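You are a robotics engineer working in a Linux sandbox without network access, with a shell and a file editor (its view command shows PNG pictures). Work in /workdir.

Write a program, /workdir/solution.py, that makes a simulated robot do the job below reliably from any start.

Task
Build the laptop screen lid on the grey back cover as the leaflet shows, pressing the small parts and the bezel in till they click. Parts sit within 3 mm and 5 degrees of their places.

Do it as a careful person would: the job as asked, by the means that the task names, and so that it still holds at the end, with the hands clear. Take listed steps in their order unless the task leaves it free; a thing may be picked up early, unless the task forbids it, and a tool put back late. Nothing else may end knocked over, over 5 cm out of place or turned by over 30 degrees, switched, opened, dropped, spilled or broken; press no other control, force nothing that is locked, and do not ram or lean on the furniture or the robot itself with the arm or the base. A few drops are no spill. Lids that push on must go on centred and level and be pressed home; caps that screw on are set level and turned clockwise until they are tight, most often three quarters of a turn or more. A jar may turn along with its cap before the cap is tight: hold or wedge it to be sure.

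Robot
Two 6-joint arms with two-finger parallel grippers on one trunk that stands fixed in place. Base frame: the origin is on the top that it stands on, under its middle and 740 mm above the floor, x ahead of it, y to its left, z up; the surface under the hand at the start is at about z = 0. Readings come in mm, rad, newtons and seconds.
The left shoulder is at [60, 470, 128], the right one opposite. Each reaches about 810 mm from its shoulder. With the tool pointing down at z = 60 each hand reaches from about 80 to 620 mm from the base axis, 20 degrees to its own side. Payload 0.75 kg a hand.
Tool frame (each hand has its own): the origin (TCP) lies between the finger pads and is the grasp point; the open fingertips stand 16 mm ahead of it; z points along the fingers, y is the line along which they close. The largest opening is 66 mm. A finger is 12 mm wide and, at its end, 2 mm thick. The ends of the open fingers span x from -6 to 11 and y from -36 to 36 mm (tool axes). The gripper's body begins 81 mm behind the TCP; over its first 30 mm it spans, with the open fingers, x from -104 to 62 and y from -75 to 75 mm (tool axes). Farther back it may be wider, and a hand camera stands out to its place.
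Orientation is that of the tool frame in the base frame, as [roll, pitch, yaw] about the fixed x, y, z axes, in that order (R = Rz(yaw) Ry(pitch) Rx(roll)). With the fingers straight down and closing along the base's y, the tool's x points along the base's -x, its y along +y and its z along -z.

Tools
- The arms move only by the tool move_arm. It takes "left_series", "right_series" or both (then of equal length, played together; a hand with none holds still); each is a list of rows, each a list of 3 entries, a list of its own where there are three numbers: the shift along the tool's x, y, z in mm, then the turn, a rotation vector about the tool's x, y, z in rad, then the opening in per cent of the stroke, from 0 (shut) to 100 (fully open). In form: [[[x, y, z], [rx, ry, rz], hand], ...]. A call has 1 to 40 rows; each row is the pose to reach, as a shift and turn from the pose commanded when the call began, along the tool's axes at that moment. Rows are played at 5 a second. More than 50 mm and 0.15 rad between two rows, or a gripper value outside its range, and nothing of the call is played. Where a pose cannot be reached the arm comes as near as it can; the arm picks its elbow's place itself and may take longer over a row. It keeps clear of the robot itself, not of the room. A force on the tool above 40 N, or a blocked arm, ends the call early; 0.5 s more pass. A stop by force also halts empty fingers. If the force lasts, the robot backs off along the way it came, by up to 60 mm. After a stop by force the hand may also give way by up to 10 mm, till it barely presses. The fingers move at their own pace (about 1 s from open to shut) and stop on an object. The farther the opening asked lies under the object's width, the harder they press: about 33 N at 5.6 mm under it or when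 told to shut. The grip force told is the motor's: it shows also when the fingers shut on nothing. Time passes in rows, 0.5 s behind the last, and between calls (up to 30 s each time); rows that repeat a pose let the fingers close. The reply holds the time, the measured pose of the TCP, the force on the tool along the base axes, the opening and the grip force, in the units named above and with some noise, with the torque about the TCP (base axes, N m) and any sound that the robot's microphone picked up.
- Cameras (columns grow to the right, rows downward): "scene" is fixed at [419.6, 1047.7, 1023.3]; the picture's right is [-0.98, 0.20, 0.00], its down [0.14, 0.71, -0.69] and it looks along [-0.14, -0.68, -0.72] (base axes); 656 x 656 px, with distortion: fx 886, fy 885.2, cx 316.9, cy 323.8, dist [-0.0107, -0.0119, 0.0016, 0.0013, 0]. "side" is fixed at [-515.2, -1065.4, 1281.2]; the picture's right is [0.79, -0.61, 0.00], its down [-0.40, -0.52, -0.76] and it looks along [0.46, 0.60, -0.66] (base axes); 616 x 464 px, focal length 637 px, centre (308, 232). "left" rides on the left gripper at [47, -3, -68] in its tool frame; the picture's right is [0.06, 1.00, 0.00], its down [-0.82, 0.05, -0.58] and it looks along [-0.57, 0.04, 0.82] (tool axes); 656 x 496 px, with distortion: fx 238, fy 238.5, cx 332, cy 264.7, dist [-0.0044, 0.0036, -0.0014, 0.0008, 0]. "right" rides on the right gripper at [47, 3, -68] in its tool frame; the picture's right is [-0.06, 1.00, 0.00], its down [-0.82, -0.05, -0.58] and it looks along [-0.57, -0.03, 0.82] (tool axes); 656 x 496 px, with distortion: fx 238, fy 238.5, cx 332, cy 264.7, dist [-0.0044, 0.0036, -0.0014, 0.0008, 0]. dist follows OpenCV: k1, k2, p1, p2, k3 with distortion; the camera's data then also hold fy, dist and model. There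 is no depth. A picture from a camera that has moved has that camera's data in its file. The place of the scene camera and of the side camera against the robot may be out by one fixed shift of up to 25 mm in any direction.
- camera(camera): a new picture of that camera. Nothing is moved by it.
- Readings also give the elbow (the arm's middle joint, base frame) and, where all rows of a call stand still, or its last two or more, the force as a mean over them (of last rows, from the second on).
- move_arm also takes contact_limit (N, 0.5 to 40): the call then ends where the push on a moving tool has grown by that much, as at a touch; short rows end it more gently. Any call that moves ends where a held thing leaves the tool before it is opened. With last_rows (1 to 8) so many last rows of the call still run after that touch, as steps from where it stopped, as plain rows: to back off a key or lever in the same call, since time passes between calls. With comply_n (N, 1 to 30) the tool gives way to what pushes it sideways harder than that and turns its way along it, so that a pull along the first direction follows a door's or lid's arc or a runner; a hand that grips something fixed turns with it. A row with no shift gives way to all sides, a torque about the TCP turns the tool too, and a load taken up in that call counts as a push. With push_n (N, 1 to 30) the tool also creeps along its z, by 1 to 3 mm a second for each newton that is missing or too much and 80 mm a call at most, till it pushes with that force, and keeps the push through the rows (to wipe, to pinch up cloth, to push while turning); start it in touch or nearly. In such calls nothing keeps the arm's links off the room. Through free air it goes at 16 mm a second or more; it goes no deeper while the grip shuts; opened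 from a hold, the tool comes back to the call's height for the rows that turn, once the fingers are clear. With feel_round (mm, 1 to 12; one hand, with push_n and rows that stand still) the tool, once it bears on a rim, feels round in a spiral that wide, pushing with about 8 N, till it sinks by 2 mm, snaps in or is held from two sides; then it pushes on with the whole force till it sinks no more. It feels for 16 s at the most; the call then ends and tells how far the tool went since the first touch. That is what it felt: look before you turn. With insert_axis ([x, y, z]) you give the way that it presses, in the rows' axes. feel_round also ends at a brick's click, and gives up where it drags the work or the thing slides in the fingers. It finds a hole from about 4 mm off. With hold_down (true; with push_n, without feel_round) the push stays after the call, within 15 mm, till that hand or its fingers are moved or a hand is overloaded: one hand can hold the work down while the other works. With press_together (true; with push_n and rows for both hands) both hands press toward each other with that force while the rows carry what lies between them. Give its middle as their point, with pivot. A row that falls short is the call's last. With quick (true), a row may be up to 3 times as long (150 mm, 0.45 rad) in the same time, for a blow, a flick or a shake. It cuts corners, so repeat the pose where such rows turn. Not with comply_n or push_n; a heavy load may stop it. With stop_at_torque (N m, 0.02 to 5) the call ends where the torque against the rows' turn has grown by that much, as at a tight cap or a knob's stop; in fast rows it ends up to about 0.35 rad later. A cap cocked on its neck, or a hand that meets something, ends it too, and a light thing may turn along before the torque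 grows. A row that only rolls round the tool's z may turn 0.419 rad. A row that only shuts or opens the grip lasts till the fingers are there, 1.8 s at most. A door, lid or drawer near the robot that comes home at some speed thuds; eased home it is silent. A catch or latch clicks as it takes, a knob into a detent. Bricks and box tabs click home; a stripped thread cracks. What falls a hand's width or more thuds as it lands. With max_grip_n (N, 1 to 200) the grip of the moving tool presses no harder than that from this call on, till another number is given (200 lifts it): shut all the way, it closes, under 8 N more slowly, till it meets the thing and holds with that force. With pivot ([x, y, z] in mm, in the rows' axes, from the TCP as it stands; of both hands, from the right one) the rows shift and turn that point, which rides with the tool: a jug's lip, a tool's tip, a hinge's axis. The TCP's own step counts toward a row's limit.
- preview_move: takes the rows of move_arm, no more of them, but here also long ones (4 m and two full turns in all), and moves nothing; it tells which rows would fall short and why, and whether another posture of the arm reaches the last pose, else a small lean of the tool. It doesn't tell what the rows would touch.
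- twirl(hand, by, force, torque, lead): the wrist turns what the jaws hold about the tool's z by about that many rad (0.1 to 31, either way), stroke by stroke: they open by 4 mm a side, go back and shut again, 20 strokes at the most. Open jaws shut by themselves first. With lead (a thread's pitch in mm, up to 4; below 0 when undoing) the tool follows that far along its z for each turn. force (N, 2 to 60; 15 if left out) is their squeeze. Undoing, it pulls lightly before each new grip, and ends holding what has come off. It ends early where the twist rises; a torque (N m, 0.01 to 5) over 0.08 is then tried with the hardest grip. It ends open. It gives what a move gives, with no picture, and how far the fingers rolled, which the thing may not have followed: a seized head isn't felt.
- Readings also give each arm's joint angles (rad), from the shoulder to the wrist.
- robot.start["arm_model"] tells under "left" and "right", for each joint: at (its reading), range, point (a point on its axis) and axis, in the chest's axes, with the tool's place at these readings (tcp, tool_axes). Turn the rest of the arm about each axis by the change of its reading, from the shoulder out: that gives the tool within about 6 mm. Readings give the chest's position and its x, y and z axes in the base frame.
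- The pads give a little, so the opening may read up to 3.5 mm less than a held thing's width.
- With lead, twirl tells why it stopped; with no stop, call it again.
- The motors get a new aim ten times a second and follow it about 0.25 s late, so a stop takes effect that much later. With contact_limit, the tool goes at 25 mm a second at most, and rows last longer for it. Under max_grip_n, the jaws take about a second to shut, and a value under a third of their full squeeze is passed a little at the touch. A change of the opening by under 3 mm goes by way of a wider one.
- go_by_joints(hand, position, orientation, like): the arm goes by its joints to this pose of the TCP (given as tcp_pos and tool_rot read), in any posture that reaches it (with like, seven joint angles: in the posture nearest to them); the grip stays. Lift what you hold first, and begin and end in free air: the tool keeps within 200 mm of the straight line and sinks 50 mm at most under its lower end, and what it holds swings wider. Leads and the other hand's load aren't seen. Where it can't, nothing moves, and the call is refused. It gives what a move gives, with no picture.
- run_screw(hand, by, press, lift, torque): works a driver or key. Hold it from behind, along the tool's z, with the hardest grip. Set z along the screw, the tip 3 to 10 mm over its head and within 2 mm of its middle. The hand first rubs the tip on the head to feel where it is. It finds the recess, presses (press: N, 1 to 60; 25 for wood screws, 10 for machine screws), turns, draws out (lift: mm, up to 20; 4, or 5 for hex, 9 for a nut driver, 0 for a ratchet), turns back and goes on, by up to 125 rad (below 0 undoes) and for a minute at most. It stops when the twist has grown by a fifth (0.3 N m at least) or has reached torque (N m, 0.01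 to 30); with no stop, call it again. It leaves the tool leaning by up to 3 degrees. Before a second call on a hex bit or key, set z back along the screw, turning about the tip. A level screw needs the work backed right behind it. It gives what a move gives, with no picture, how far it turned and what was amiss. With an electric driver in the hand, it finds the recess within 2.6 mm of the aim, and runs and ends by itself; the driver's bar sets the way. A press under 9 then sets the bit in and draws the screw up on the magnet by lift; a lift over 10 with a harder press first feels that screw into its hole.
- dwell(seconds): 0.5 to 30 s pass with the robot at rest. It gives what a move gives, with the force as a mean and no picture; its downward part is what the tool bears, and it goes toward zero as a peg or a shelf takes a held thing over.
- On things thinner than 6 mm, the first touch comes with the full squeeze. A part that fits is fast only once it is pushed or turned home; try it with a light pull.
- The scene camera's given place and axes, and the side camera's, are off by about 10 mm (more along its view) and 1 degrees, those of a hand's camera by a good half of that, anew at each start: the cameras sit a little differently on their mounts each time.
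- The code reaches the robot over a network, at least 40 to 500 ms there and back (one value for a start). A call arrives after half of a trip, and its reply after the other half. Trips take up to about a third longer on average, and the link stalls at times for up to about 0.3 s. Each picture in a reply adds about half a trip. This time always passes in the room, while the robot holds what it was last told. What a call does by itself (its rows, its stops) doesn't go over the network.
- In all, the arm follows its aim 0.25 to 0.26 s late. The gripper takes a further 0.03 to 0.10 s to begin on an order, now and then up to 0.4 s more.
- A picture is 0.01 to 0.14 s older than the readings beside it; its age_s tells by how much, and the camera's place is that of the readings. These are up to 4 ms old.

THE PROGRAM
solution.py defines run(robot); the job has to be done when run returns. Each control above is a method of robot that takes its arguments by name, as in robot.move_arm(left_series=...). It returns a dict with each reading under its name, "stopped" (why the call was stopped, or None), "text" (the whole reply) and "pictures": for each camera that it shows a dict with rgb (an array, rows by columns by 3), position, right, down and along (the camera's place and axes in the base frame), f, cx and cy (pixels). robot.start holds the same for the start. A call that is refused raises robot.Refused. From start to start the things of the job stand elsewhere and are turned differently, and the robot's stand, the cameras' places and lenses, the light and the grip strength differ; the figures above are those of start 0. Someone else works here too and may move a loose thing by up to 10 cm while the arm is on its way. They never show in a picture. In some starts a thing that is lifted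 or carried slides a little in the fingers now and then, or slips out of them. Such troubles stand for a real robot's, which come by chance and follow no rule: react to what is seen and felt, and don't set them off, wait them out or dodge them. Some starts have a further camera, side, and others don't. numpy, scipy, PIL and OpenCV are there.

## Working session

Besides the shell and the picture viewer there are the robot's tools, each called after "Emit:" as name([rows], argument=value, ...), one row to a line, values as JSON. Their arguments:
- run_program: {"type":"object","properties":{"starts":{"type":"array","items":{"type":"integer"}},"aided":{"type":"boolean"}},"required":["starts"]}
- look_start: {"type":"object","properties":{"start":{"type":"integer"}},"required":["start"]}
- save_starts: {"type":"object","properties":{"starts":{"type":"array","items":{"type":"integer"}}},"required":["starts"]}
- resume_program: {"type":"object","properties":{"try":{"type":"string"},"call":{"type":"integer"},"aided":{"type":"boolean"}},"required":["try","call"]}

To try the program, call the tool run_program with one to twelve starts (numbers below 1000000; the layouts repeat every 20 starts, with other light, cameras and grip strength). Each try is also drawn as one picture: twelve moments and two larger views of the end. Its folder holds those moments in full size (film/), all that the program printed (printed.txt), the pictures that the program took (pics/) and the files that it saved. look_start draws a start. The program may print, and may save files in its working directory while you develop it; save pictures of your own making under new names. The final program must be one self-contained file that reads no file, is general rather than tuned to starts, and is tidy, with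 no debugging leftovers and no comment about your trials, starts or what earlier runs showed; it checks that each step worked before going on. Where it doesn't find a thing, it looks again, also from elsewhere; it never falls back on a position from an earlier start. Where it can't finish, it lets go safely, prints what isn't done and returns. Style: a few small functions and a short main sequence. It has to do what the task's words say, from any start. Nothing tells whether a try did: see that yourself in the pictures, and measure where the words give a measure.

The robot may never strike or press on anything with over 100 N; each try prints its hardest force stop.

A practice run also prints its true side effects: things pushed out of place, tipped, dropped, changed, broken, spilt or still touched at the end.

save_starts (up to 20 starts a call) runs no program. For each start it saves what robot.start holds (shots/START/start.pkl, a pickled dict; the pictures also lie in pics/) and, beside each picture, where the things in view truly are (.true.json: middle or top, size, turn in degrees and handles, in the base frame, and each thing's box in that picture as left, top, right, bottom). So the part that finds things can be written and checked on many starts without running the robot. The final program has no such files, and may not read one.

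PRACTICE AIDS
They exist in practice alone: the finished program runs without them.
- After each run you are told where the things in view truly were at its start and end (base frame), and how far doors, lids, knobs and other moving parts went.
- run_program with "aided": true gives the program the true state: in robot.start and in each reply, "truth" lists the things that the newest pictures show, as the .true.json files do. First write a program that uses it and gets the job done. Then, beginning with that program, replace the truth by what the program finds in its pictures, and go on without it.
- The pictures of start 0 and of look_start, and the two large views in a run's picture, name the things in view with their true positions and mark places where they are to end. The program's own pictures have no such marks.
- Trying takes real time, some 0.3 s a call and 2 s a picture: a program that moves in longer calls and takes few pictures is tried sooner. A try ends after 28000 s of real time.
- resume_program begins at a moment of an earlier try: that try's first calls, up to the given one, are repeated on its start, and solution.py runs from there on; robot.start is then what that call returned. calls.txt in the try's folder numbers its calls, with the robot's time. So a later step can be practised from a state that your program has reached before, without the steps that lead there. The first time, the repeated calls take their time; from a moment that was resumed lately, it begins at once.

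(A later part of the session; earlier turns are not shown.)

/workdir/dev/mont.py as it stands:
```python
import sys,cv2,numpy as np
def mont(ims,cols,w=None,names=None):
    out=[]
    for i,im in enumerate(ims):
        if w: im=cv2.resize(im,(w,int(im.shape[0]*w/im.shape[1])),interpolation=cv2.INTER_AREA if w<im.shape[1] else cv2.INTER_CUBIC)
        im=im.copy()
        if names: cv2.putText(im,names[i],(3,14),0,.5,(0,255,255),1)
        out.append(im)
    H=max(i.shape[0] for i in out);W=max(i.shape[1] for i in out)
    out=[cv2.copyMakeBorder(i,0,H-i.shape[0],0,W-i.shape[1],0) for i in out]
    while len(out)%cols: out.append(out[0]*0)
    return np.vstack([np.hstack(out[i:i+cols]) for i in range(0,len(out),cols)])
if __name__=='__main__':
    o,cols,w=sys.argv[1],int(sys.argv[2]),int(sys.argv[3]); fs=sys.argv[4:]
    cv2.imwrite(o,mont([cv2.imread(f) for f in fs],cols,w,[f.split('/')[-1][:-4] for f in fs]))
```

```bash
cd /workdir && cat src/10_geometry.py src/30_fit.py dev/lib.py
```

```text
# ---------------------------------------------------------------- geometry

inv = np.linalg.inv
norm = np.linalg.norm
rad = np.radians
UP = np.array([0., 0., 1.])


def rot(vector):
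    return cv2.Rodrigues(np.array(vector, float))[0]


def rot_vector(matrix):
    return Rotation.from_matrix(matrix[:3, :3]).as_rotvec()


def rot_x(angle):
    return rot([angle, 0, 0])


def rot_y(angle):
    return rot([0, angle, 0])


def rot_z(angle):
    return rot([0, 0, angle])


def pose(place=(0, 0, 0), turn=None):
    result = np.eye(4)
    result[:3, 3] = place
    if turn is not None:
        result[:3, :3] = turn
    return result


def flat(x, y, z, yaw=0.):
    return pose((x, y, z), rot_z(yaw))


def carry(frame, points):
    return np.asarray(points, float) @ frame[:3, :3].T + frame[:3, 3]


def nudge(step, pivot):
    """The motion that turns by step[3:] about the pivot and shifts by step[:3]."""
    turn = rot(step[3:])
    return pose(pivot + step[:3] - turn @ pivot, turn)


def difference(goal, now):
    """The step that nudges the pose now, about its own origin, to the goal."""
    return np.r_[goal[:3, 3] - now[:3, 3], rot_vector(goal[:3, :3] @ now[:3, :3].T)]


def yaw_of(frame):
    return np.arctan2(frame[1, 0] - frame[0, 1], frame[0, 0] + frame[1, 1])


def tilt_of(frame):
    return np.arccos(np.clip(frame[2, 2], -1, 1))


def wrap(angle, period=2 * np.pi):
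    return (angle + period / 2) % period - period / 2
# ---------------------------------------------------------------- fitting box models to pictures

class Shape:
    """A rigid thing made of boxes (x0, x1, y0, y1, z0, z1, colour), with points along their edges."""

    def __init__(self, boxes, spacing=1.):
        self.low = np.array([[min(b[0:2]), min(b[2:4]), min(b[4:6])] for b in boxes], 'f4')
        self.high = np.array([[max(b[0:2]), max(b[2:4]), max(b[4:6])] for b in boxes], 'f4')
        self.colours = np.array([b[6] for b in boxes], float)
        self.size = (self.high.max(0) - self.low.min(0)).astype(float)
        self.spacing = spacing
        points, sides = [], []
        for low, high in zip(self.low, self.high):
            for side in itertools.product((-1, 0, 1), repeat=3):
                if side.count(0) == 1:
                    along = np.array(side) == 0
                    length = float((high - low) @ along)
                    count = int((length - 1) / spacing)
                    steps = (np.arange(count) - (count - 1) / 2) * spacing
                    points += list((low + high + (high - low) * side) / 2 + steps[:, None] * along)
                    sides += [side] * count
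        self.points, self.sides = np.array(points), np.array(sides)

    def cast(self, eye, rays):
        """For rays in the shape's frame: the distance to the first box, its index and its face's axis."""
        scale = 1 / np.where(abs(rays) < 1e-9, 1e-9, rays).astype('f4')
        enter, leave = [], []
        for axis in range(3):
            a = np.outer(scale[:, axis], self.low[:, axis] - np.float32(eye[axis]))
            b = np.outer(scale[:, axis], self.high[:, axis] - np.float32(eye[axis]))
            enter.append(np.minimum(a, b))
            leave.append(np.maximum(a, b))
        near = np.maximum.reduce(enter)
        near[(near > np.minimum.reduce(leave)) | (near < 0)] = np.inf
        every, box = np.arange(len(rays)), near.argmin(1)
        return near[every, box], box, np.argmax([e[every, box] for e in enter], 0)


def trace(bodies, eye, rays):
    """What each ray meets among the (shape, pose) bodies: distance, colour (-1: nothing), face axis."""
    distance, colour, face = np.full(len(rays), np.inf), np.full((len(rays), 3), -1.), np.full(len(rays), 2)
    for shape, frame in bodies:
        far, box, axis = shape.cast(carry(inv(frame), eye), rays @ frame[:3, :3])
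        nearer = far < distance
        distance[nearer], colour[nearer], face[nearer] = far[nearer], shape.colours[box[nearer]], axis[nearer]
    return distance, colour, face


def visible_edges(view, bodies, others):
    """Edge points of the bodies that should show in the view, their directions, colour steps and weights."""
    eye = view.camera[:3, 3]
    points, along = [], []
    for shape, frame in bodies:
        facing = ((carry(inv(frame), eye) - shape.points) * shape.sides > 0).any(1)
        points.append(carry(frame, shape.points[facing]))
        along.append((shape.sides[facing] == 0) @ frame[:3, :3].T * shape.spacing)
    points, along = np.vstack(points), np.vstack(along)
    scene = list(bodies) + list(others)
    keep = view.shows(points)
    keep[keep] = trace(scene, eye, points[keep] - eye)[0] > .997
    points, along = points[keep], along[keep]
    pixels, normals, lengths = view.edge_normals(points, along)
    _, before, face_before = trace(scene, eye, view.rays(pixels - 1.2 * normals))
    _, after, face_after = trace(scene, eye, view.rays(pixels + 1.2 * normals))
    unlike = (before != after).any(1)
    step = after * np.where(face_after == 2, 1, .7)[:, None] - before * np.where(face_before == 2, 1, .7)[:, None]
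    step[~unlike | (before[:, 0] < 0) | (after[:, 0] < 0) | (norm(step, axis=1) < 40)] = 0
    weights = np.minimum(lengths / 3, 1) * np.where(unlike, 1, .4)
    keep = unlike | (face_before != face_after)
    return points[keep], along[keep], step[keep], weights[keep]


def edge_candidates(view, pixels, normals, steps, reach):
    """The strongest edges across each point, within reach pixels: their offsets and strengths (0 to 1)."""
    offsets = np.arange(-reach - 1.5, reach + 1.6, .5)
    where = (pixels[:, None] + offsets[None, :, None] * normals[:, None]).astype('f4')
    profile = cv2.remap(view.smooth, where, None, cv2.INTER_LINEAR)
    free = cv2.remap(view.free, where, None, cv2.INTER_NEAREST)
    change = profile[:, 4:] - profile[:, :-4]
    size = norm(change, axis=2)
    agrees = np.einsum('nsc,nc->ns', change, steps) >= .2 * size * norm(steps, axis=1)[:, None]
    a, b, c = size[:, :-2], size[:, 1:-1], size[:, 2:]
    contrast = np.maximum(b - view.grain, 0) / (profile[:, 3:-3].mean(2) + 25)
    strength = contrast ** 2 / (contrast ** 2 + .01) * ((b > a) & (b >= c) & agrees[:, 1:-1]) * free[:, 3:-3]
    exact = offsets[3:-3] + np.clip(.25 * (a - c) / np.minimum(a - 2 * b + c, -1e-6), -.5, .5)
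    best = np.argsort(-strength, 1)[:, :5]
    return np.take_along_axis(exact, best, 1), np.take_along_axis(strength, best, 1)


Fit = collections.namedtuple('Fit', 'motion score support spread')


def fit_edges(view, bodies, pivot, slack, others=(), reaches=(12, 6, 3), start=None):
    """The motion of the bodies that lays their edges on the picture's.

    slack holds the likely size of the motion (3 shifts, 3 turns about the pivot). The score is the
    share of edge points that were found, the support their number, the spread the motion's covariance.
    """
    step = np.zeros(6) if start is None else np.array(start, float)
    prior = np.diag(1 / np.square(slack))
    for reach in reaches:
        motion = nudge(step, pivot)
        points, along, colour_steps, weights = visible_edges(view, [(s, motion @ f) for s, f in bodies], others)
        if len(points) < 6:
            return Fit(motion, 0., 0., inv(prior))
        pixels, normals, _ = view.edge_normals(points, along)
        offsets, strengths = edge_candidates(view, pixels, normals, colour_steps, reach)
        at_rest = carry(inv(motion), points)
        for blur in np.geomspace(reach / 2, max(reach / 7, .55), 8):
            points = carry(nudge(step, pivot), at_rest)
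            misses = offsets - ((view.project(points) - pixels) * normals).sum(1)[:, None]
            likely = strengths * np.exp(-.5 * (misses / blur) ** 2)
            total = likely.sum(1) + 1e-12
            trust = weights * total / (total + .1) / blur ** 2
            slopes = view.edge_slopes(points, normals)
            jacobian = np.c_[slopes, np.cross(points - pivot - step[:3], slopes)]
            information = jacobian.T @ (jacobian * trust[:, None]) + prior
            pull = jacobian.T @ (trust * (likely * misses).sum(1) / total) - prior @ step
            change = np.linalg.solve(information, pull)
            step = np.r_[step[:3] + change[:3], rot_vector(rot(change[3:]) @ rot(step[3:]))]
    support = weights @ (strengths * np.exp(-.5 * (misses / .8) ** 2)).max(1)
    return Fit(nudge(step, pivot), support / weights.sum(), support, inv(information))
import sys,itertools,collections,glob,time; sys.path.insert(0,'dev')
from scipy.spatial.transform import Rotation
from vis0 import *
import edge0
for f in ('10_geometry','30_fit'): exec(compile(open(f'src/{f}.py').read(),f,'exec'))
class View:
    def __init__(s,img,cam,free):
        s.rgb=img;s.camera=cam;s.free=free.astype('u1');s.smooth=cv2.GaussianBlur(img.astype('f4'),(0,0),.7);s.grain=4
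    def project(s,P): return proj(s.camera,P)
    def rays(s,uv): return rays(s.camera,uv) if len(uv) else np.zeros((0,3))
    def shows(s,P):
        uv=s.project(P).round().astype(int)
        return ((P-s.camera[:3,3])@s.camera[:3,2]>20)&(s.free[uv[:,1].clip(0,495),uv[:,0].clip(0,655)]>0)
    def edge_normals(s,P,D):
        uv=s.project(P);t=s.project(P+D)-uv;L=norm(t,axis=1)+1e-9
        return uv,np.c_[t[:,1],-t[:,0]]/L[:,None],L
    def edge_slopes(s,P,n):
        c=(P-s.camera[:3,3])@s.camera[:3,:3]
        return np.c_[n,-(n*c[:,:2]).sum(1)/c[:,2]]*(238/c[:,2:])@s.camera[:3,:3].T
def overlay(v,bodies,others=(),k=2,res=0):
    P,D,W,w=visible_edges(v,bodies,others);u,n,_=v.edge_normals(P,D)
    im=cv2.resize(v.rgb,None,fx=k,fy=k,interpolation=cv2.INTER_CUBIC)
    o,st=edge_candidates(v,u,n,W,3);j=(st*np.exp(-o*o/4)).argmax(1)
    for i,a in enumerate(u):
        p=(a*k+(k-1)/2); good=st[i,j[i]]>.3
        if res and good: cv2.line(im,tuple(p.round().astype(int)),tuple((p+n[i]*o[i,j[i]]*res).round().astype(int)),(255,0,0),1)
        im[int(round(p[1])),int(round(p[0]))]=(0,255,0) if good else (255,255,0)
    return im
def mosaic(views,b,z,s,k=9):
    "views: (img,cam,mask); per-pixel median of the k closest, most overhead views"
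    X,Y=np.meshgrid(np.arange(b[1],b[0],-1/s),np.arange(b[3],b[2],-1/s),indexing='ij');I=[];Q=[]
    for img,cam,m in views:
        uv=proj(cam,np.stack([X,Y,X*0+z],-1)).astype('f4');I.append(cv2.remap(img,uv,None,cv2.INTER_CUBIC));ok_=cv2.remap(m.astype('u1'),uv,None,cv2.INTER_NEAREST)
        h=cam[2,3]-z;d=np.hypot(X-cam[0,3],Y-cam[1,3]);Q.append(np.where(ok_>0,h+1.5*d,9999).astype('f2'))
    o=np.argsort(np.array(Q),0)[:k];return np.median(np.take_along_axis(np.array(I),o[...,None],0),0).astype('u1')
import json
def loadpics(d,cams=('left','right')):
    out=[]
    for f in sorted(glob.glob(d+'/pics/*.png')):
        side=f[:-4].split('_')[-1]
        if side in cams:
            p=json.load(open(f[:-4]+'.json'));out.append(dict(side=side,name=f.split('/')[-1][:-4],img=cv2.imread(f)[:,:,::-1].copy(),cam=pose(p['position'],Rot.from_matrix(np.array([p['right'],p['down'],p['along']]).T).as_matrix())))
    return out
```

```bash
cd /workdir && cat dev/base1.py dev/vis0.py dev/ba2.py dev/ba3.py
```

```text
import numpy as np, pickle, cv2
from scipy.spatial.transform import Rotation as Rot
np.set_printoptions(suppress=True,precision=2,linewidth=200)
DOWN = np.diag([-1.,1,-1])
def rot(v): return Rot.from_rotvec(v).as_matrix()
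def rz(a): return rot([0,0,a])
def ry(a): return rot([0,a,0])
def rx(a): return rot([a,0,0])
def pose(p=(0,0,0),R=np.eye(3)):
    T=np.eye(4);T[:3,:3]=R;T[:3,3]=p;return T
inv=np.linalg.inv
L1=np.hypot(59.55,300);DEL=np.arctan2(59.55,300)
SH={'left':np.array([60,470,128.]),'right':np.array([60,-470,128.])}
def fk(side,q):
    A=rz(q[0])@ry(q[1]);B=A@ry(q[2]);R=B@rz(q[3])@ry(q[4])@rz(q[5])
    return pose(SH[side]+A@[59.55,0,300]+B@[0,0,300]+R[:,2]*199.75,R)
def ik(side,T):
    w=T[:3,3]-199.75*T[:3,2]-SH[side];r=np.hypot(w[0],w[1]);D=np.hypot(r,w[2])
    if D>604: return None
    q0=np.arctan2(w[1],w[0]);ph=np.arctan2(r,w[2])
    q1=ph-np.arccos((L1*L1+D*D-9e4)/(2*L1*D))-DEL;fa=ph+np.arccos((9e4+D*D-L1*L1)/(600*D))
    M=(rz(q0)@ry(fa)).T@T[:3,:3]
    return np.array([q0,q1,fa-q1,np.arctan2(M[1,2],M[0,2]),np.arccos(M[2,2]),np.arctan2(M[2,1],-M[2,0])])
def ori(yaw=0,pitch=0,roll=0):
    return rz(np.radians(yaw))@ry(np.radians(pitch))@rx(np.radians(roll))@DOWN
LOG=[]
class Arm:
    def __init__(s, robot, side):
        s.r=robot; s.side=side; s.read(robot.start); s.open=100; s.C=s.T.copy(); s.tag=''
    def read(s,o):
        s.o=o; s.T=pose(o[s.side+'_tcp_pos'],Rot.from_euler('xyz',o[s.side+'_tool_rot']).as_matrix())
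    def sync(s,T):
        s.read(s.r.go_by_joints(hand=s.side,position=list(T[:3,3]),orientation=list(Rot.from_matrix(T[:3,:3]).as_euler('xyz')),like=s.o[s.side+'_joint angles'])); s.C=T
    def play(s,Ts,**kw):
        rows=[]
        for T in Ts:
            D=inv(s.C)@T; rows.append([list(D[:3,3]),list(Rot.from_matrix(D[:3,:3]).as_rotvec()),s.open])
        o=s.r.move_arm(**{s.side+'_series':rows},**kw); s.read(o); s.C=Ts[-1]
        if o['stopped']: print(s.side,o['stopped']); s.C=s.T.copy()
        LOG.append(dict(kind='move',tag=s.tag,side=s.side,C=s.C,T=s.T,o={k:v for k,v in o.items() if k!='pictures'}))
        return o
    def go(s,T,open=None,hold=2,**kw):
        if open is not None: s.open=open
        a=ik(s.side,s.C);b=ik(s.side,T)
        for n in range(1,38):
            Ts=[fk(s.side,a+(b-a)*k/n) for k in range(n+1)]
            if all(np.linalg.norm((A-B)[:3,3])<45 and Rot.from_matrix((inv(A)@B)[:3,:3]).magnitude()<.145 for A,B in zip(Ts,Ts[1:])): break
        else:
            s.go(fk(s.side,(a+b)/2),hold=0); return s.go(T,hold=hold,**kw)
        return s.play(Ts[1:]+[T]*hold,**kw)
    def pic(s):
        o=s.r.camera(camera=s.side); p=dict(o['pictures'][s.side]); p['png']=cv2.imencode('.png',p.pop('rgb'))[1]
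        LOG.append(dict(kind='pic',tag=s.tag,side=s.side,C=s.C,T=s.T,pic=p,o={k:v for k,v in s.o.items() if k!='pictures'},truth=o.get('truth')))
        return o
def ok(side,T):
    q=ik(side,T); return q is not None and abs(q[5])<2.95 and q[4]<2.15 and q[2]>.45
def save(): pickle.dump(LOG,open('log.pkl','wb'))
import sys; sys.path.insert(0,'dev')
from base1 import *
from mont import mont
from scipy.ndimage import map_coordinates
K=np.array([[238,0,332],[0,238.5,264.7],[0,0,1]]);DIST=np.array([-0.0044,0.0036,-0.0014,0.0008,0])
def load(run,tags=None):
    out=[]
    import glob
    for e in pickle.load(open(glob.glob(f'runs/{run}*/log.pkl')[0],'rb')):
        if e['kind']=='pic' and (tags is None or any(e['tag'].startswith(t) for t in tags)):
            p=e['pic']; e['img']=cv2.imdecode(p.pop('png'),1)
            e['cam']=pose(p['position'],Rot.from_matrix(np.array([p['right'],p['down'],p['along']]).T).as_matrix()); out.append(e)
    return out
def proj(cam,P):
    c=(np.asarray(P,float)-cam[:3,3])@cam[:3,:3]; z=np.maximum(c[...,2],1e-3)
    x=np.clip(c[...,0]/z,-3,3);y=np.clip(c[...,1]/z,-3,3);r=x*x+y*y;k=1+DIST[0]*r+DIST[1]*r*r
    return np.stack([238*(x*k+2*DIST[2]*x*y+DIST[3]*(r+2*x*x))+332,238.5*(y*k+DIST[2]*(r+2*y*y)+2*DIST[3]*x*y)+264.7],-1)
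def rays(cam,uv):
    n=cv2.undistortPoints(np.asarray(uv,float).reshape(-1,1,2),K,DIST)[:,0]
    return np.c_[n,np.ones(len(n))]@cam[:3,:3].T
def hit(cam,uv,z):
    d=rays(cam,uv); return cam[:3,3]+d*((z-cam[2,3])/d[:,2])[:,None]
def rect(img,cam,x0,x1,y0,y1,z,s):
    "top view: up=+x, left=+y"
    X,Y=np.meshgrid(np.arange(x1,x0,-1/s),np.arange(y1,y0,-1/s),indexing='ij')
    uv=proj(cam,np.stack([X,Y,X*0+z],-1)).astype('f4')
    return cv2.remap(img,uv[...,0],uv[...,1],cv2.INTER_CUBIC)
def grid(im,x0,x1,y0,y1,s,step=20):
    im=im.copy()
    for x in range(int(np.ceil(x0/step)*step),int(x1),step):
        r=int(round((x1-x)*s)); cv2.putText(im,str(x),(0,r+4),0,.4,(255,255,0),1)
        for y in range(int(np.ceil(y0/step)*step),int(y1),step):
            c=int(round((y1-y)*s)); cv2.circle(im,(c,r),1,(0,255,0),-1); cv2.putText(im,str(y),(c-10,10),0,.4,(255,255,0),1)
    return im
def wr(n,im): cv2.imwrite(f'view/{n}.png',np.ascontiguousarray(im[:,:,::-1]))
from lib import *
BEIGE,GREYC,FOIL,ORANGE,FOAM,MAT=(180,175,170),(80,80,92),(170,170,175),(210,140,50),(45,45,50),(65,105,145)
par=dict(nx=114.5,ny=157,fx0=-46,fx1=64,fy=90,fz=8.3,t0=-26,t1=-14,t2=34,t3=46,ty0=96,ty1=108,tz=9.5,p0=-64,p1=-40,p2=53,p3=77,py0=114,py1=136,pz=10,rz=14,
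  ex0=103,ex1=108,exl=70,ey0=145.5,ey1=150.5,eyl=50,ez=11,g0=112,g1=130,floor=8)
def boxes(p):
    g=type('P',(),p)
    B=[(-g.nx,g.nx,-g.ny,g.ny,0,6,BEIGE),(-102.5,102.5,-145,145,6,g.floor,GREYC),(g.fx0,g.fx1,-g.fy,g.fy,7,g.fz,FOIL),(100.5,102.5,-145,145,7,g.rz,GREYC),(-102.5,-100.5,-g.g0,g.g0,7,g.rz,GREYC)]
    for s in(-1,1):
        B+=[(g.t0,g.t1,s*g.ty0,s*g.ty1,7,g.tz,ORANGE),(g.t2,g.t3,s*g.ty0,s*g.ty1,7,g.tz,ORANGE),(g.p0,g.p1,s*g.py0,s*g.py1,7,g.pz,FOAM),(g.p2,g.p3,s*g.py0,s*g.py1,7,g.pz,FOAM),
           (-102.5,102.5,s*143,s*145,7,g.rz,GREYC),(-102.5,-100.5,s*g.g1,s*145,7,g.rz,GREYC),(s*g.ex0,s*g.ex1,-g.exl,g.exl,6,g.ez,BEIGE),(-g.eyl,g.eyl,s*g.ey0,s*g.ey1,6,g.ez,BEIGE)]
    return [b[:4]+((g.floor,) if b[4]==7 else b[4:5])+b[5:] for b in B]
GROUND=[(Shape([(-140,140,-200,200,-1,0,MAT)],100),np.eye(4))]
def point_grads(boxes,par,keys,P):
    "d point / d parameter, by the nearest box edge"
    def lh(p):
        b=np.array([x[:6] for x in boxes(p)],float).reshape(-1,3,2);return np.sort(b,2)
    B=lh(par);d=abs(P[:,None,:,None]-B[None]);ins=(P[:,None]>B[None,...,0]-.01)&(P[:,None]<B[None,...,1]+.01)
    on=d<.01;bi=((on.any(3).sum(2)>=2)&ins.all(2)).argmax(1);sel=on[np.arange(len(P)),bi]
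    return np.stack([(((lh({**par,k:par[k]+1e-3})-B)/1e-3)[bi]*sel).sum(2) for k in keys],2)
def adjust(items,boxes,par,keys,others=(),iters=6,spacing=2.5,slack=[30]*3+[.2]*3,pivot=None):
    "items: [view,pose]; refines par and the poses"
    for it in range(iters):
        S=Shape(boxes(par),spacing);H=np.eye(len(keys))*2;b=np.zeros(len(keys));sc=[];blur=1.5 if it<iters/2 else .6
        for I in items:
            v,T=I[:2];r=fit_edges(v,[(S,T)],T[:3,3],slack,[(s,T@f) for s,f in others],(6,3));T=I[1]=r.motion@T;sc.append(r.score)
            P,D,W,w=visible_edges(v,[(S,T)],[(s,T@f) for s,f in others])
            if len(P)<10: continue
            u,n,_=v.edge_normals(P,D);o,st=edge_candidates(v,u,n,W,4)
            lk=st*np.exp(-.5*(o/blur)**2);t=lk.sum(1)+1e-12;w=w*t/(t+.1);e=(lk*o).sum(1)/t;sl=v.edge_slopes(P,n)
            J=np.c_[sl,np.cross(P-T[:3,3],sl)];G=np.einsum('na,nak->nk',sl@T[:3,:3],point_grads(boxes,par,keys,carry(inv(T),P)))
            A=np.linalg.solve(J.T@(J*w[:,None])+np.diag(.3/np.square(slack)),J.T@(G*w[:,None]))
            H+=G.T@((G-J@A)*w[:,None]);b+=(G-J@A).T@(w*e)
        for k,d in zip(keys,np.linalg.solve(H,b)): par[k]+=1.3*d
        if 'fz' in par: par['fz']=max(par['fz'],par['floor']+.05)
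    print(np.mean(sc),{k:round(float(v),2) for k,v in par.items()});return np.array(sc)
if __name__=='__main__':
    E=pickle.load(open('dev/ba5.pkl','rb'));S=Shape(boxes(par),2.5);items=[];t0=time.time();sc=[]
    for e in E[:60]:
        v=View(e['img'],e['true'],edge0.fmask(e['side'],66));r=fit_edges(v,[(S,np.eye(4))],np.zeros(3),[30]*3+[.2]*3,GROUND,(16,10,6,3));items.append([v,r.motion]);sc.append(r.score)
    print(np.array(sc),time.time()-t0)
    print(adjust(items,boxes,par,list(par),GROUND,8))
    S=Shape(boxes(par),2.5)
    for e,(v,T) in zip(E,items): e['true']=inv(T)@v.camera
    for e in E[60:]:
        v=View(e['img'],e['true'],edge0.fmask(e['side'],66));r=fit_edges(v,[(S,np.eye(4))],np.zeros(3),[30]*3+[.2]*3,GROUND,(16,10,6,3,3));e['true']=inv(r.motion)@v.camera;e['q']=r.score
    print(min(e['q'] for e in E[60:]))
    pickle.dump(E,open('dev/ba5b.pkl','wb'))
from ba2 import *
BRASS=(190,150,60)
par=dict(nx=112.5,ny=155,nz=6,fz=8.2,tz=9,ty0=91,ty1=102,p0=-67,p1=-43,p2=48,p3=72,py0=108,py1=128,pz=9,rz=11,rw=2,
  ex0=104,ex1=108,exl=65,ey0=146.5,ey1=150.5,eyl=46,ez=10,g0=104,g1=120,floor=8,sx=92,sh=10.5,gap=.8,wall=1,ay=84.5,my=46,cx=-88.5,cy=55,
  r0=83,r1=84.5,r2=104,r3=119,r4=-76,r5=-77.5,r6=71,r7=85,r8=135,r9=136.5,r10=29,r11=53,rh=14,pinx=-88.5,pin0=100,pin1=124,pinr=1.3,pinh=14)
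def boxes(p):
    g=type('P',(),p)
    B=[(-g.nx,g.nx,-g.ny,g.ny,0,g.nz,BEIGE),(-102.5,102.5,-145,145,g.nz,g.floor,GREYC),(-50,60,-85,85,7,g.fz,FOIL),(102.5-g.rw,102.5,-145,145,7,g.rz,GREYC),(-102.5,-102.5+g.rw,-g.g0,g.g0,7,g.rz,GREYC)]
    for s in(-1,1):
        B+=[(-30,-18,s*g.ty0,s*g.ty1,7,g.tz,ORANGE),(30,42,s*g.ty0,s*g.ty1,7,g.tz,ORANGE),(g.p0,g.p1,s*g.py0,s*g.py1,7,g.pz,FOAM),(g.p2,g.p3,s*g.py0,s*g.py1,7,g.pz,FOAM),
           (-102.5,102.5,s*(145-g.rw),s*145,7,g.rz,GREYC),(-102.5,-102.5+g.rw,s*g.g1,s*145,7,g.rz,GREYC),(s*g.ex0,s*g.ex1,-g.exl,g.exl,g.nz,g.ez,BEIGE),(-g.eyl,g.eyl,s*g.ey0,s*g.ey1,g.nz,g.ez,BEIGE),
           (g.r0,g.r1,s*g.r2,s*g.r3,7,g.rh,GREYC),(g.r4,g.r5,s*g.r6,s*g.r7,7,g.rh,GREYC),(g.r10,g.r11,s*g.r8,s*g.r9,7,g.rh,GREYC)]
        B+=[(g.pinx-g.pinr,g.pinx+g.pinr,s*y-g.pinr,s*y+g.pinr,7,g.pinh,BRASS) for y in(g.pin0,g.pin1)]
    for x,y,l,w in[(g.sx,g.ay,36,9),(g.sx,-g.ay,36,9),(g.sx,g.my,16,9),(g.sx,-g.my,12,9),(g.sx,0,54,9),(g.cx,g.cy,18,12),(g.cx,-g.cy,18,12)]:
        a,b=w/2+g.gap,l/2+g.gap
        for s in(-1,1): B+=[(x+s*a,x+s*(a+g.wall),y-b,y+b,7,g.sh,GREYC),(x-a,x+a,y+s*b,y+s*(b+g.wall),7,g.sh,GREYC)]
    return [b[:4]+((g.floor,) if b[4]==7 else b[4:5])+b[5:] for b in B]
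if __name__=='__main__':
    E=pickle.load(open('dev/ba5b.pkl','rb'));rng=np.random.default_rng(0);S=Shape(boxes(par),2.5)
    def multi(v,T,n): return max((fit_edges(v,[(S,T)],np.zeros(3),[30]*3+[.2]*3,GROUND,(16,10,6,3),rng.normal(0,1,6)*[5,5,3,.03,.03,.04]*(k>0)) for k in range(n)),key=lambda r:r.score)
    for i,e in enumerate(E):
        c0=pose([-313,50,0])@e['cam'];c=e['true'].copy();c[:3,3]=(c[:3,3]-[0,0,9])*1.0185+[0,0,8]
        if i>60: c=c0@inv(pose([-313,50,0])@E[i-1]['cam'])@E[i-1]['true']
        v=View(e['img'],c,edge0.fmask(e['side'],66));r=multi(v,np.eye(4),1)
        if r.score<.5 or norm((inv(r.motion)@c-c0)[:3,3])>25: v.camera=c0;r=multi(v,np.eye(4),14)
        e['true']=inv(r.motion)@v.camera;e['q']=r.score
    print(np.array([e['q'] for e in E]))
    G=[e for e in E[:62] if e['q']>.5];items=[[View(e['img'],e['true'],edge0.fmask(e['side'],66)),np.eye(4)] for e in G]
    adjust(items,boxes,par,[k for k in par if k not in('floor',)],GROUND,6,2)
    for e,(v,T) in zip(G,items): e['true']=inv(T)@v.camera
    pickle.dump(E,open('dev/ba5c.pkl','wb'))
```

```bash
cd /workdir && cat dev/edge0.py dev/mont.py dev/survey.py dev/kin.py; cat solution.py | tail -40; ls view; ls runs/008_start5/pics | head -80
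```

```text
from vis0 import *
def fmask(side,width):
    m=np.full((496,656),255,np.uint8); sl=.057 if side=='left' else -.057; c=328 if side=='left' else 331
    for sg in(-1,1):
        h=width/2
        pts=[(h*2.45-7,220),(h*2.45+8,218),(h*5.2+105,277),(h*5.2+180,277),(h*5.2+225,340),(h*5.2+225,400),(h*5.2+360,520),(h*4.3+5,520),(h*2.45-9,250)]
        pts=np.array([(c+sg*u-sl*(v-227),v+sl*sg*u*(1 if v<260 else .3)) for u,v in pts])
        cv2.fillPoly(m,[pts.round().astype('i4')],0)
    m[:3]=0;m[-3:]=0;m[:,:3]=0;m[:,-3:]=0
    return m>0
GREY=np.ones(3)/np.sqrt(3);WARM=np.array([1,0,-1])/np.sqrt(2);RED=np.array([1,0,0.])
def box_edges(x0,x1,y0,y1,z0,z1,eye,pol,bottom=True):
    "silhouette edges, inside on the left seen from above"
    out=[];c=[(x0,y0),(x1,y0),(x1,y1),(x0,y1)]
    for a,b in zip(c,c[1:]+c[:1]):
        n=np.array([b[1]-a[1],a[0]-b[0]]);front=n@(eye[:2]-a)>0
        if front and not bottom: continue
        z=z0 if front else z1
        out.append(([*a,z],[*b,z],pol))
    return out
def sample(segs,counts=None,step=3):
    if counts is None: counts=[max(2,int(np.linalg.norm(np.subtract(b,a))/step)) for a,b,_ in segs]
    P=[];D=[];W=[]
    for (a,b,pol),n in zip(segs,counts):
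        a=np.array(a,float);b=np.array(b,float);L=np.linalg.norm(b-a);d=(b-a)/L;t=np.linspace(1.5,L-1.5,n)
        P.append(a+t[:,None]*d);D.append(np.tile(d,(n,1)));W.append(np.tile(pol,(n,1)))
    return np.vstack(P),np.vstack(D),np.vstack(W),counts
def find(img,mask,cam,P,D,W,r):
    uv=proj(cam,P);t=proj(cam,P+D*.1)-uv;t/=np.linalg.norm(t,axis=1,keepdims=True)+1e-9
    n=np.c_[t[:,1],-t[:,0]]
    s=np.arange(-r-1.5,r+1.6,.5)
    q=(uv[:,None]+s[None,:,None]*n[:,None]).astype('f4')
    pr=np.einsum('nsc,nc->ns',cv2.remap(img,q[...,0],q[...,1],cv2.INTER_LINEAR),W)
    okm=cv2.remap(mask.astype('u1'),q[...,0],q[...,1],cv2.INTER_NEAREST).all(1)&(((P-cam[:3,3])@cam[:3,2])>20)
    g=pr[:,4:]-pr[:,:-4];ss=s[2:-2]
    pk=(g[:,1:-1]>=g[:,2:])&(g[:,1:-1]>g[:,:-2])
    sc=np.where(pk,np.sqrt(np.maximum(g[:,1:-1],0)),0)*np.exp(-.5*(ss[1:-1]/r)**2)
    k=sc.argmax(1)+1;i=np.arange(len(k));a,b,c=g[i,k-1],g[i,k],g[i,k+1]
    off=ss[k]+.25*(a-c)/np.minimum(a-2*b+c,-1e-6)
    good=okm&(sc.max(1)>0)&(b>8)
    return uv+np.clip(off,-r-1,r+1)[:,None]*n,n,good,okm
def delta(x): return pose(x[:3],rot(x[3:]))
def jac(cam,P,n):
    u0=proj(cam,P);J=[]
    for k in range(6):
        x=np.zeros(6);x[k]=1e-4; J.append(((proj(cam@delta(x),P)-u0)*n).sum(1)/1e-4)
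    return np.array(J).T
def fit(img,mask,cam,model,radii=(16,12,8,5,3,2)):
    for r in radii:
        P,D,W,_=sample(model(cam[:3,3]));q,n,g,vis=find(img,mask,cam,P,D,W,r);P,q,n=P[g],q[g],n[g]
        for it in range(5):
            e=((q-proj(cam,P))*n).sum(1);w=1/(1+(e/(r/4))**2)**2;J=jac(cam,P,n)
            cam=cam@delta(np.linalg.solve(J.T@(J*w[:,None])+np.diag([.01]*3+[300]*3)*r,J.T@(w*e)))
    return cam,(abs(e)<.7).sum()/vis.sum(),np.median(abs(e))
import sys,cv2,numpy as np
def mont(ims,cols,w=None,names=None):
    out=[]
    for i,im in enumerate(ims):
        if w: im=cv2.resize(im,(w,int(im.shape[0]*w/im.shape[1])),interpolation=cv2.INTER_AREA if w<im.shape[1] else cv2.INTER_CUBIC)
        im=im.copy()
        if names: cv2.putText(im,names[i],(3,14),0,.5,(0,255,255),1)
        out.append(im)
    H=max(i.shape[0] for i in out);W=max(i.shape[1] for i in out)
    out=[cv2.copyMakeBorder(i,0,H-i.shape[0],0,W-i.shape[1],0) for i in out]
    while len(out)%cols: out.append(out[0]*0)
    return np.vstack([np.hstack(out[i:i+cols]) for i in range(0,len(out),cols)])
if __name__=='__main__':
    o,cols,w=sys.argv[1],int(sys.argv[2]),int(sys.argv[3]); fs=sys.argv[4:]
    cv2.imwrite(o,mont([cv2.imread(f) for f in fs],cols,w,[f.split('/')[-1][:-4] for f in fs]))
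import json,glob,pickle,numpy as np,cv2
for s in range(20):
    th={}
    for f in glob.glob(f'shots/{s}/pics/*.true.json'):
        for t in json.load(open(f))['things']:
            th[(t['name'],tuple(t['centre']))]=t
    d=pickle.load(open(f'shots/{s}/start.pkl','rb'))
    print('---',s,len(th),{c:(p['position'].tolist(),p['f'],p['rgb'].shape[:2]) for c,p in d['pictures'].items()})
    print('; '.join(f"{k[0].split()[-2][:3]}{k[0].split()[-1][:5]} {[int(v) for v in t['centre']]} {int(t['yaw'])}" + (f" t{t['tilt']}" if t['tilt'] else '') for k,t in sorted(th.items())))
from lib import *
from scipy.optimize import least_squares
np.set_printoptions(precision=1)
E=pickle.load(open('dev/ba5c.pkl','rb'))
for e in E: e['W']=pose([313,-50,0])@e['true'];e['X']=inv(e['T'])@e['cam']
for side in('left','right'):
    G=[e for e in E[:60] if e['side']==side];X=G[0]['X'].copy();X[:3,3]=np.mean([e['X'][:3,3] for e in G],0);X[:3,:3]=Rot.from_matrix([e['X'][:3,:3] for e in G]).mean().as_matrix()
    for e in G: e['q']=ik(side,e['cam']@inv(X))
    for name,on in(('base',[1,0,0,0,0]),('base+rot',[1,1,0,0,0]),('base+sag',[1,0,1,0,0]),('sag',[0,0,1,0,0]),('base+sag+scale',[1,0,1,1,0]),('all',[1,1,1,1,1])):
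        pr=np.r_[[20]*6,[.1]*3,[50]*3,[.03 if on[0] else 1e3]*3,[20 if on[1] else 1e6]*3,[20 if on[2] else 1e6]*3,20 if on[3] else 1e6,[20 if on[4] else 1e6]*6]
        def res(x):
            out=[]
            for e in G:
                q=e['q'];T0=fk(side,q);r=np.hypot(*(T0[:2,3]-100*T0[:2,2]-SH[side][:2]))/500
                dq=x[:6]+[0,x[18]*r,x[19]*(r-.6*np.sin(q[1]+.2)),0,x[20]*np.sin(q[1]+q[2]+q[4]),0]+x[22:]*(q-[0,.4,1.4,0,1.4,0])
                T=edge0.delta(x[12:18])@fk(side,q+dq)@edge0.delta(x[6:12]);W=e['W'].copy();W[:3,3]+=x[21]*(W[:3,3]-[313,-50,8])
                out.append(difference(W@inv(X),T)*[1,1,1,200,200,200])
            return np.r_[np.ravel(out),x*pr]
        r=least_squares(res,np.zeros(28),x_scale='jac');x=r.x
        print(side,name,'res',r.fun[:-28].reshape(-1,6).std(0),'\n   offs',x[:6]*1e3,'mount',x[6:9],x[9:12]*1e3,'base',x[12:15],x[15:18]*1e3,'sag',x[18:21]*1e3,'sc',x[21:22]*1e3,x[22:]*1e3 if on[4] else '')
        else:
            s.go(fk(s.side,(a+b)/2),hold=0); return s.go(T,hold=hold,**kw)
        return s.play(Ts[1:]+[T]*hold,**kw)
    def pic(s):
        o=s.r.camera(camera=s.side); p=dict(o['pictures'][s.side]); p['png']=cv2.imencode('.png',p.pop('rgb'))[1]
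        LOG.append(dict(kind='pic',tag=s.tag,side=s.side,C=s.C,T=s.T,pic=p,o={k:v for k,v in s.o.items() if k!='pictures'},truth=o.get('truth')))
        return o
def ok(side,T):
    q=ik(side,T); return q is not None and abs(q[5])<2.95 and q[4]<2.15 and q[2]>.45
def save(): pickle.dump(LOG,open('log.pkl','wb'))
def run(robot):
    rng=np.random.default_rng(0)
    np.set_printoptions(precision=1,linewidth=250)
    f=open('out.txt','w')
    def pr(*a): print(*a,file=f,flush=True)
    L=Arm(robot,'left');L.sync(pose([300,420,200],ori()))
    A=Arm(robot,'right');A.sync(pose([300,-300,200],ori()))
    def look(A,aim,yaw,pitch,d,tag):
        Rm=ori(yaw,pitch);T=pose(np.array(aim)-Rm@[-.25,0,.968]*d-Rm@[47,0,-68],Rm)
        if not ok(A.side,T): pr('skip',tag,yaw); return
        U=A.C.copy();U[2,3]=max(130,U[2,3]);V=T.copy();V[2,3]=max(130,V[2,3])
        A.tag=tag
        if ok(A.side,U): A.go(U,hold=0)
        if ok(A.side,V): A.go(V,hold=0)
        A.go(T,hold=1);A.pic()
    A.go(pose([170,-100,120],ori()),open=0);A.tag='press'
    for z in(30,20,15,10,5,0,-5,-10):
        A.go(pose([170,-100,z],ori()),hold=1);pr(z,A.T[:3,3],(ik('right',A.C)-ik('right',A.T))*1e3,A.o['right_force'],A.o['right_wrist_torque'])
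        if abs(A.o['right_force'][2])>17: break
    q=ik('right',A.C);pr(q*57.3)
    for j in range(5):
        for s in(-1,0,1,0):
            A.play([fk('right',q+np.eye(6)[j]*s*.02)]*2);pr(j,s,A.T[:3,3],(ik('right',A.C)-ik('right',A.T))*1e3,A.o['right_force'],A.o['right_wrist_torque'])
    A.go(pose([170,-100,120],ori()),open=100);A.go(pose([300,-450,200],ori()))
    for yaw,pitch in((0,20),(90,20),(-90,20)): look(L,[360,388,15],yaw,pitch,250,'panel')
    for aim,yaw,pitch in(([270,400,20],0,-30),([270,400,20],90,-30),([450,375,20],-90,-30),([450,375,20],90,-30),([263,179,5],-40,0)): look(L,aim,yaw,pitch,170,'panel')
    for aim,yaw,pitch in(([468,90,5],0,-10),([468,90,5],-90,-10),([468,100,5],-90,-40),([468,90,5],0,-40),([468,60,5],-45,-15),([468,100,5],-130,-15)): look(L,aim,yaw,pitch,135,'hinge')
    L.go(pose([300,420,200],ori()));L.tag='table'
    for yaw in(0,80,-100): L.go(pose([330,470,260],ori(yaw,0)));L.pic()
    save()
a.png
b.png
sc0.png
sc1.png
000_left.json
000_left.png
000_right.json
000_right.png
000_scene.json
000_scene.png
000_side.json
000_side.png
007_right.json
007_right.png
012_right.json
012_right.png
017_right.json
017_right.png
022_right.json
022_right.png
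027_right.json
027_right.png
032_right.json
032_right.png
036_right.json
036_right.png
041_right.json
041_right.png
046_right.json
046_right.png
050_right.json
050_right.png
056_right.json
056_right.png
061_right.json
061_right.png
066_right.json
066_right.png
070_right.json
070_right.png
075_right.json
075_right.png
080_right.json
080_right.png
085_right.json
085_right.png
089_right.json
089_right.png
094_right.json
094_right.png
099_right.json
099_right.png
104_right.json
104_right.png
109_right.json
109_right.png
113_right.json
113_right.png
118_right.json
118_right.png
124_right.json
124_right.png
128_right.json
128_right.png
133_right.json
133_right.png
137_right.json
137_right.png
142_right.json
142_right.png
146_right.json
146_right.png
151_right.json
151_right.png
155_right.json
155_right.png
```

View /workdir/start0/pics/000_scene.png

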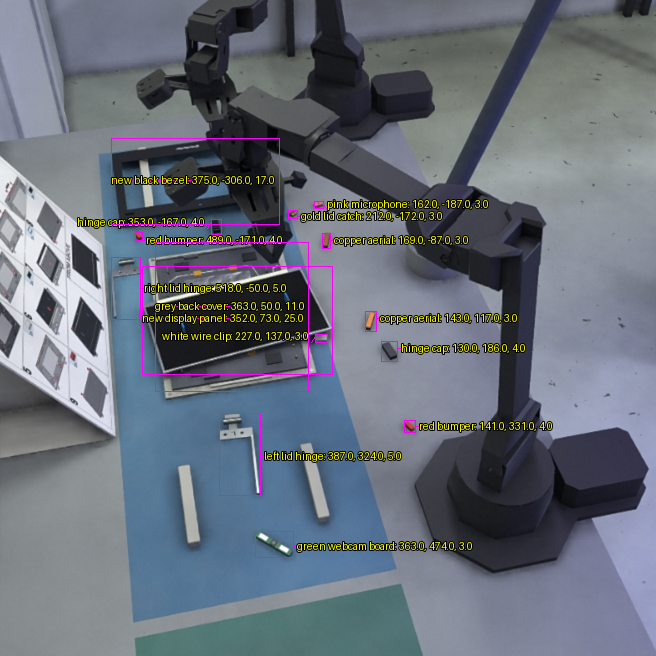

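```bash
cd /workdir && python3 dev/survey.py | grep -v '^---' | sed 's/, /,/g' | cat -n | cut -c1-700
```

```text
     1	copaeria [143,117,3] 63; copaeria [169,-87,3] -110; lidcatch [212,-172,3] 37; webboard [363,474,3] 136; baccover [363,50,11] -90; hincap [130,186,4] -77; hincap [353,-167,4] -88; lidhinge [387,324,5] -4; blabezel [375,-306,17] 1; dispanel [352,73,25] 7 t2; pinmicro [162,-187,3] -168; redbumpe [141,331,4] -64; redbumpe [489,-171,4] -65; lidhinge [518,-50,5] 0; wirclip [227,137,3] 168; wirclip [258,-132,3] -44
     2	copaeria [182,-108,3] -94; copaeria [524,-282,3] -80; lidcatch [195,-198,3] -16; webboard [486,215,3] 42; baccover [363,-50,11] -90; hincap [90,27,4] -48; hincap [109,-193,4] 139; lidhinge [518,51,5] -180; blabezel [378,-415,17] 0; dispanel [312,199,26] 104; pinmicro [150,-342,3] 122; redbumpe [392,425,4] 2; redbumpe [424,-386,4] 148; lidhinge [396,-496,5] -178; wirclip [142,61,3] -39; wirclip [201,-33,3] 65
     3	copaeria [327,-278,3] 7; copaeria [373,145,3] -170; lidcatch [233,-242,3] 40; webboard [83,-13,3] 32; baccover [363,-50,11] -90; hincap [197,-195,4] 159; hincap [398,-287,4] 15; lidhinge [517,90,5] 180; blabezel [376,-417,17] 1; dispanel [264,301,23] 108 t6; pinmicro [61,-120,3] -20; redbumpe [222,-95,4] 87; redbumpe [393,-445,4] -54; lidhinge [518,-150,5] 0; wirclip [116,-206,3] 63; wirclip [146,67,3] -79
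     4	copaeria [288,143,3] 151; copaeria [385,-459,3] -127; lidcatch [188,-285,3] 40; baccover [363,-100,11] -90; hincap [188,-98,4] -7; hincap [456,103,4] 6; lidhinge [518,0,5] -180; blabezel [378,-465,17] 0; dispanel [152,114,15] -85 t2; pinmicro [284,-307,3] 148; redbumpe [149,-168,4] 156; redbumpe [375,114,4] -65; lidhinge [518,-200,5] 0; lidleafl [649,-100,133] -90; wirclip [332,112,3] 129; wirclip [516,-307,3] -41
     5	copaeria [238,-237,3] 16; copaeria [390,225,3] -54; lidcatch [361,-345,3] 25; webboard [89,198,3] -107; baccover [313,0,11] -90; hincap [103,58,4] -81; hincap [164,-45,4] 70; lidhinge [468,101,5] -180; blabezel [328,-365,17] 0; dispanel [290,145,25] -21 t6; pinmicro [156,-237,3] -96; redbumpe [320,-247,4] 121; redbumpe [487,235,4] 23; lidhinge [468,-100,5] 0; wirclip [109,-111,3] 18; wirclip [462,-329,3] -81
     6	copaeria [182,-270,3] 77; copaeria [192,222,3] -72; lidcatch [460,-194,3] 77; webboard [263,179,3] -43; baccover [313,-50,11] -90; hincap [134,17,4] 146; hincap [233,-249,4] 41; lidhinge [468,51,5] -180; blabezel [328,-415,17] 0; dispanel [360,388,22] 171 t6; pinmicro [335,-365,3] -87; redbumpe [86,-17,4] -33; redbumpe [419,-274,4] 73; lidhinge [523,-368,5] -97; wirclip [170,-171,3] 33; wirclip [351,-264,3] 142
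     7	copaeria [344,-362,3] 83; copaeria [518,-8,3] -10; lidcatch [437,-219,3] 103; webboard [514,247,3] -148; baccover [363,0,11] -90; hincap [193,109,4] 47; hincap [247,-212,4] -117; lidhinge [518,100,5] -180; blabezel [378,-365,17] 0; dispanel [297,242,25] 61 t4; pinmicro [403,-325,3] -92; redbumpe [126,-17,4] -151; redbumpe [374,-239,4] -170; lidhinge [518,-100,5] 0; wirclip [159,57,3] -57; wirclip [171,-49,3] 1
     8	copaeria [340,-255,3] -74; copaeria [382,161,3] 157; lidcatch [407,-279,3] -148; webboard [239,148,3] -14; baccover [363,-50,11] -90; hincap [251,-279,4] -150; hincap [432,149,4] 154; lidhinge [518,51,5] -180; blabezel [378,-415,17] 0; dispanel [319,-16,25] -19 t2; pinmicro [334,-471,3] 24; redbumpe [390,-400,4] -38; lidhinge [518,-150,5] 0; lidleafl [649,-50,133] -90; wirclip [332,-356,3] 18; wirclip [544,233,3] 124
     9	copaeria [119,-175,3] 160; copaeria [176,267,3] 13; lidcatch [424,-201,3] 154; webboard [212,47,3] 95; baccover [363,0,11] -90; hincap [345,-335,4] -149; hincap [428,211,4] -112; lidhinge [518,100,5] -180; blabezel [377,-382,14] -2 t2; dispanel [403,396,20] -85 t6; pinmicro [396,-256,3] 174; redbumpe [276,211,4] -148; redbumpe [305,-187,4] 164; lidhinge [518,-100,5] 0; wirclip [147,35,3] -123; wirclip [341,-246,3] -93
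    10	copaeria [491,257,3] -73; copaeria [518,-322,3] 67; lidcatch [423,-192,3] -79; webboard [192,136,3] 17; baccover [363,0,11] -90; hincap [188,-125,4] -58; hincap [204,31,4] 168; lidhinge [518,100,5] -180; blabezel [342,-389,14] 1 t2; dispanel [235,320,21] -5 t4; pinmicro [155,-169,3] 89; redbumpe [200,-56,4] 165; lidhinge [281,-189,5] -90; lidleafl [649,0,133] -90; wirclip [408,277,3] 135; wirclip [515,-236,3] 88
    11	copaeria [156,181,3] 165; copaeria [416,-272,3] 137; lidcatch [206,-129,3] -169; webboard [188,282,3] 178; baccover [363,50,11] -90; hincap [146,7,4] -10; hincap [169,69,4] 61; lidhinge [518,151,5] -180; blabezel [378,-315,17] 0; dispanel [321,162,26] 127 t1; pinmicro [296,-145,3] -104; redbumpe [83,91,4] -104; redbumpe [180,-98,4] -66; lidhinge [518,-50,5] 0; wirclip [211,88,3] -135; wirclip [528,368,3] 163
    12	copaeria [315,337,3] -50; copaeria [441,-215,3] -119; lidcatch [117,-213,3] -79; webboard [80,182,3] -20; baccover [313,50,11] -90; hincap [93,39,4] -150; hincap [303,-155,4] -122; lidhinge [468,150,5] -180; blabezel [328,-315,17] 0; dispanel [330,192,26] -43 t6; pinmicro [412,-158,3] 12; redbumpe [147,-50,4] 107; redbumpe [202,-194,4] 80; lidhinge [468,-50,5] 0; lidleafl [601,33,133] -90; wirclip [264,-179,3] -46
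    13	copaeria [147,-87,3] -112; copaeria [295,210,3] 111; lidcatch [315,-231,3] 161; webboard [533,273,3] -100; baccover [363,0,11] -90; hincap [393,225,4] -178; hincap [404,-288,4] 80; lidhinge [141,69,5] -152; blabezel [378,-365,17] 0; dispanel [321,421,24] 140 t5; pinmicro [355,-296,3] -18; redbumpe [245,178,4] -149; redbumpe [346,-219,4] 40; lidhinge [518,-100,5] 0; wirclip [193,-69,3] -25; wirclip [389,327,3] -139
    14	copaeria [323,175,3] 149; copaeria [522,-313,3] 117; lidcatch [338,-440,3] -89; webboard [423,182,3] -176; baccover [313,-50,11] -90; hincap [278,-263,4] -62; hincap [490,319,4] 136; lidhinge [468,51,5] -180; blabezel [328,-423,17] 0; dispanel [326,-20,25] 43 t2; pinmicro [137,-145,3] -177; redbumpe [83,22,4] 94; redbumpe [435,-279,4] 168; lidhinge [468,-150,5] 0; wirclip [366,244,3] -83; wirclip [418,-237,3] -156
    15	copaeria [181,-221,3] -104; copaeria [417,309,3] 74; lidcatch [380,-317,3] -86; webboard [141,48,3] 59; baccover [363,-100,11] -90; hincap [183,148,4] -40; hincap [184,-109,4] -81; lidhinge [518,1,5] -180; blabezel [378,-465,17] 0; dispanel [364,-11,27] 46; pinmicro [213,-269,3] 35; redbumpe [364,237,4] 117; redbumpe [553,-371,4] -143; lidhinge [518,-200,5] 0; wirclip [210,44,3] -75; wirclip [449,-312,3] -107
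    16	copaeria [417,152,3] 85; copaeria [489,-466,3] 63; lidcatch [109,-214,3] 101; webboard [122,167,3] -104; baccover [363,-100,11] -90; hincap [133,-115,4] 161; hincap [278,122,4] -90; lidhinge [518,1,5] -180; blabezel [378,-478,14] -1 t1; dispanel [247,241,23] -125 t3; pinmicro [373,-541,3] -68; redbumpe [343,-420,4] -59; lidhinge [581,-386,5] 87; lidleafl [649,-100,133] -90; wirclip [385,-291,3] 12; wirclip [483,100,3] 42
    17	copaeria [50,-158,3] -153; copaeria [466,170,3] 179; lidcatch [312,-158,3] -71; webboard [453,254,3] -157; baccover [313,50,11] -90; hincap [66,145,4] 160; hincap [327,-247,4] 137; lidhinge [333,388,5] 35; blabezel [328,-315,17] 0; dispanel [178,244,22] -129 t4; pinmicro [355,-197,3] -79; redbumpe [52,46,4] -165; lidhinge [468,-50,5] 0; lidleafl [599,50,133] -90; wirclip [384,-159,3] 84
    18	copaeria [118,-16,3] 132; copaeria [302,-158,3] -10; lidcatch [166,11,3] -148; webboard [361,321,3] -82; baccover [313,50,11] -90; hincap [277,472,4] -49; lidhinge [468,151,5] -180; blabezel [328,-315,17] 0; dispanel [321,230,26] -156 t1; pinmicro [81,-72,3] 148; redbumpe [137,107,4] 35; redbumpe [163,-32,4] 3; lidhinge [544,-263,5] -102; lidleafl [599,50,133] -90; wirclip [132,37,3] 114; wirclip [459,-114,3] -145
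    19	copaeria [104,-15,3] -134; copaeria [347,-191,3] 122; lidcatch [500,-330,3] 25; webboard [428,234,3] 169; baccover [363,0,11] -90; hincap [249,-235,4] -14; hincap [303,224,4] 166; lidhinge [518,101,5] -180; blabezel [378,-365,17] 0; dispanel [355,74,26] 15 t3; pinmicro [226,-67,3] -33; redbumpe [174,173,4] 42; redbumpe [197,-131,4] 90; lidhinge [455,-225,5] -85; wirclip [107,34,3] -28; wirclip [391,-347,3] 17
    20	copaeria [209,36,3] -15; copaeria [279,-176,3] -169; lidcatch [329,-258,3] -147; webboard [310,298,3] -129; baccover [363,50,11] -90; hincap [146,89,4] -69; hincap [343,-358,4] -109; lidhinge [518,151,5] -180; blabezel [378,-315,17] 0; dispanel [242,154,23] -45 t5; pinmicro [233,-217,3] 18; redbumpe [192,288,4] -174; redbumpe [572,-211,4] -46; lidhinge [517,-58,5] 1; wirclip [206,-108,3] -171; wirclip [402,-168,3] -89
```

```bash
cd /workdir && rm dev/ba5.pkl dev/ba5b.pkl; python3 dev/mont.py view/a.png 6 330 $(ls runs/008_start5/pics/*_right.png | tail -n +2)
```

```text
(no output)
```

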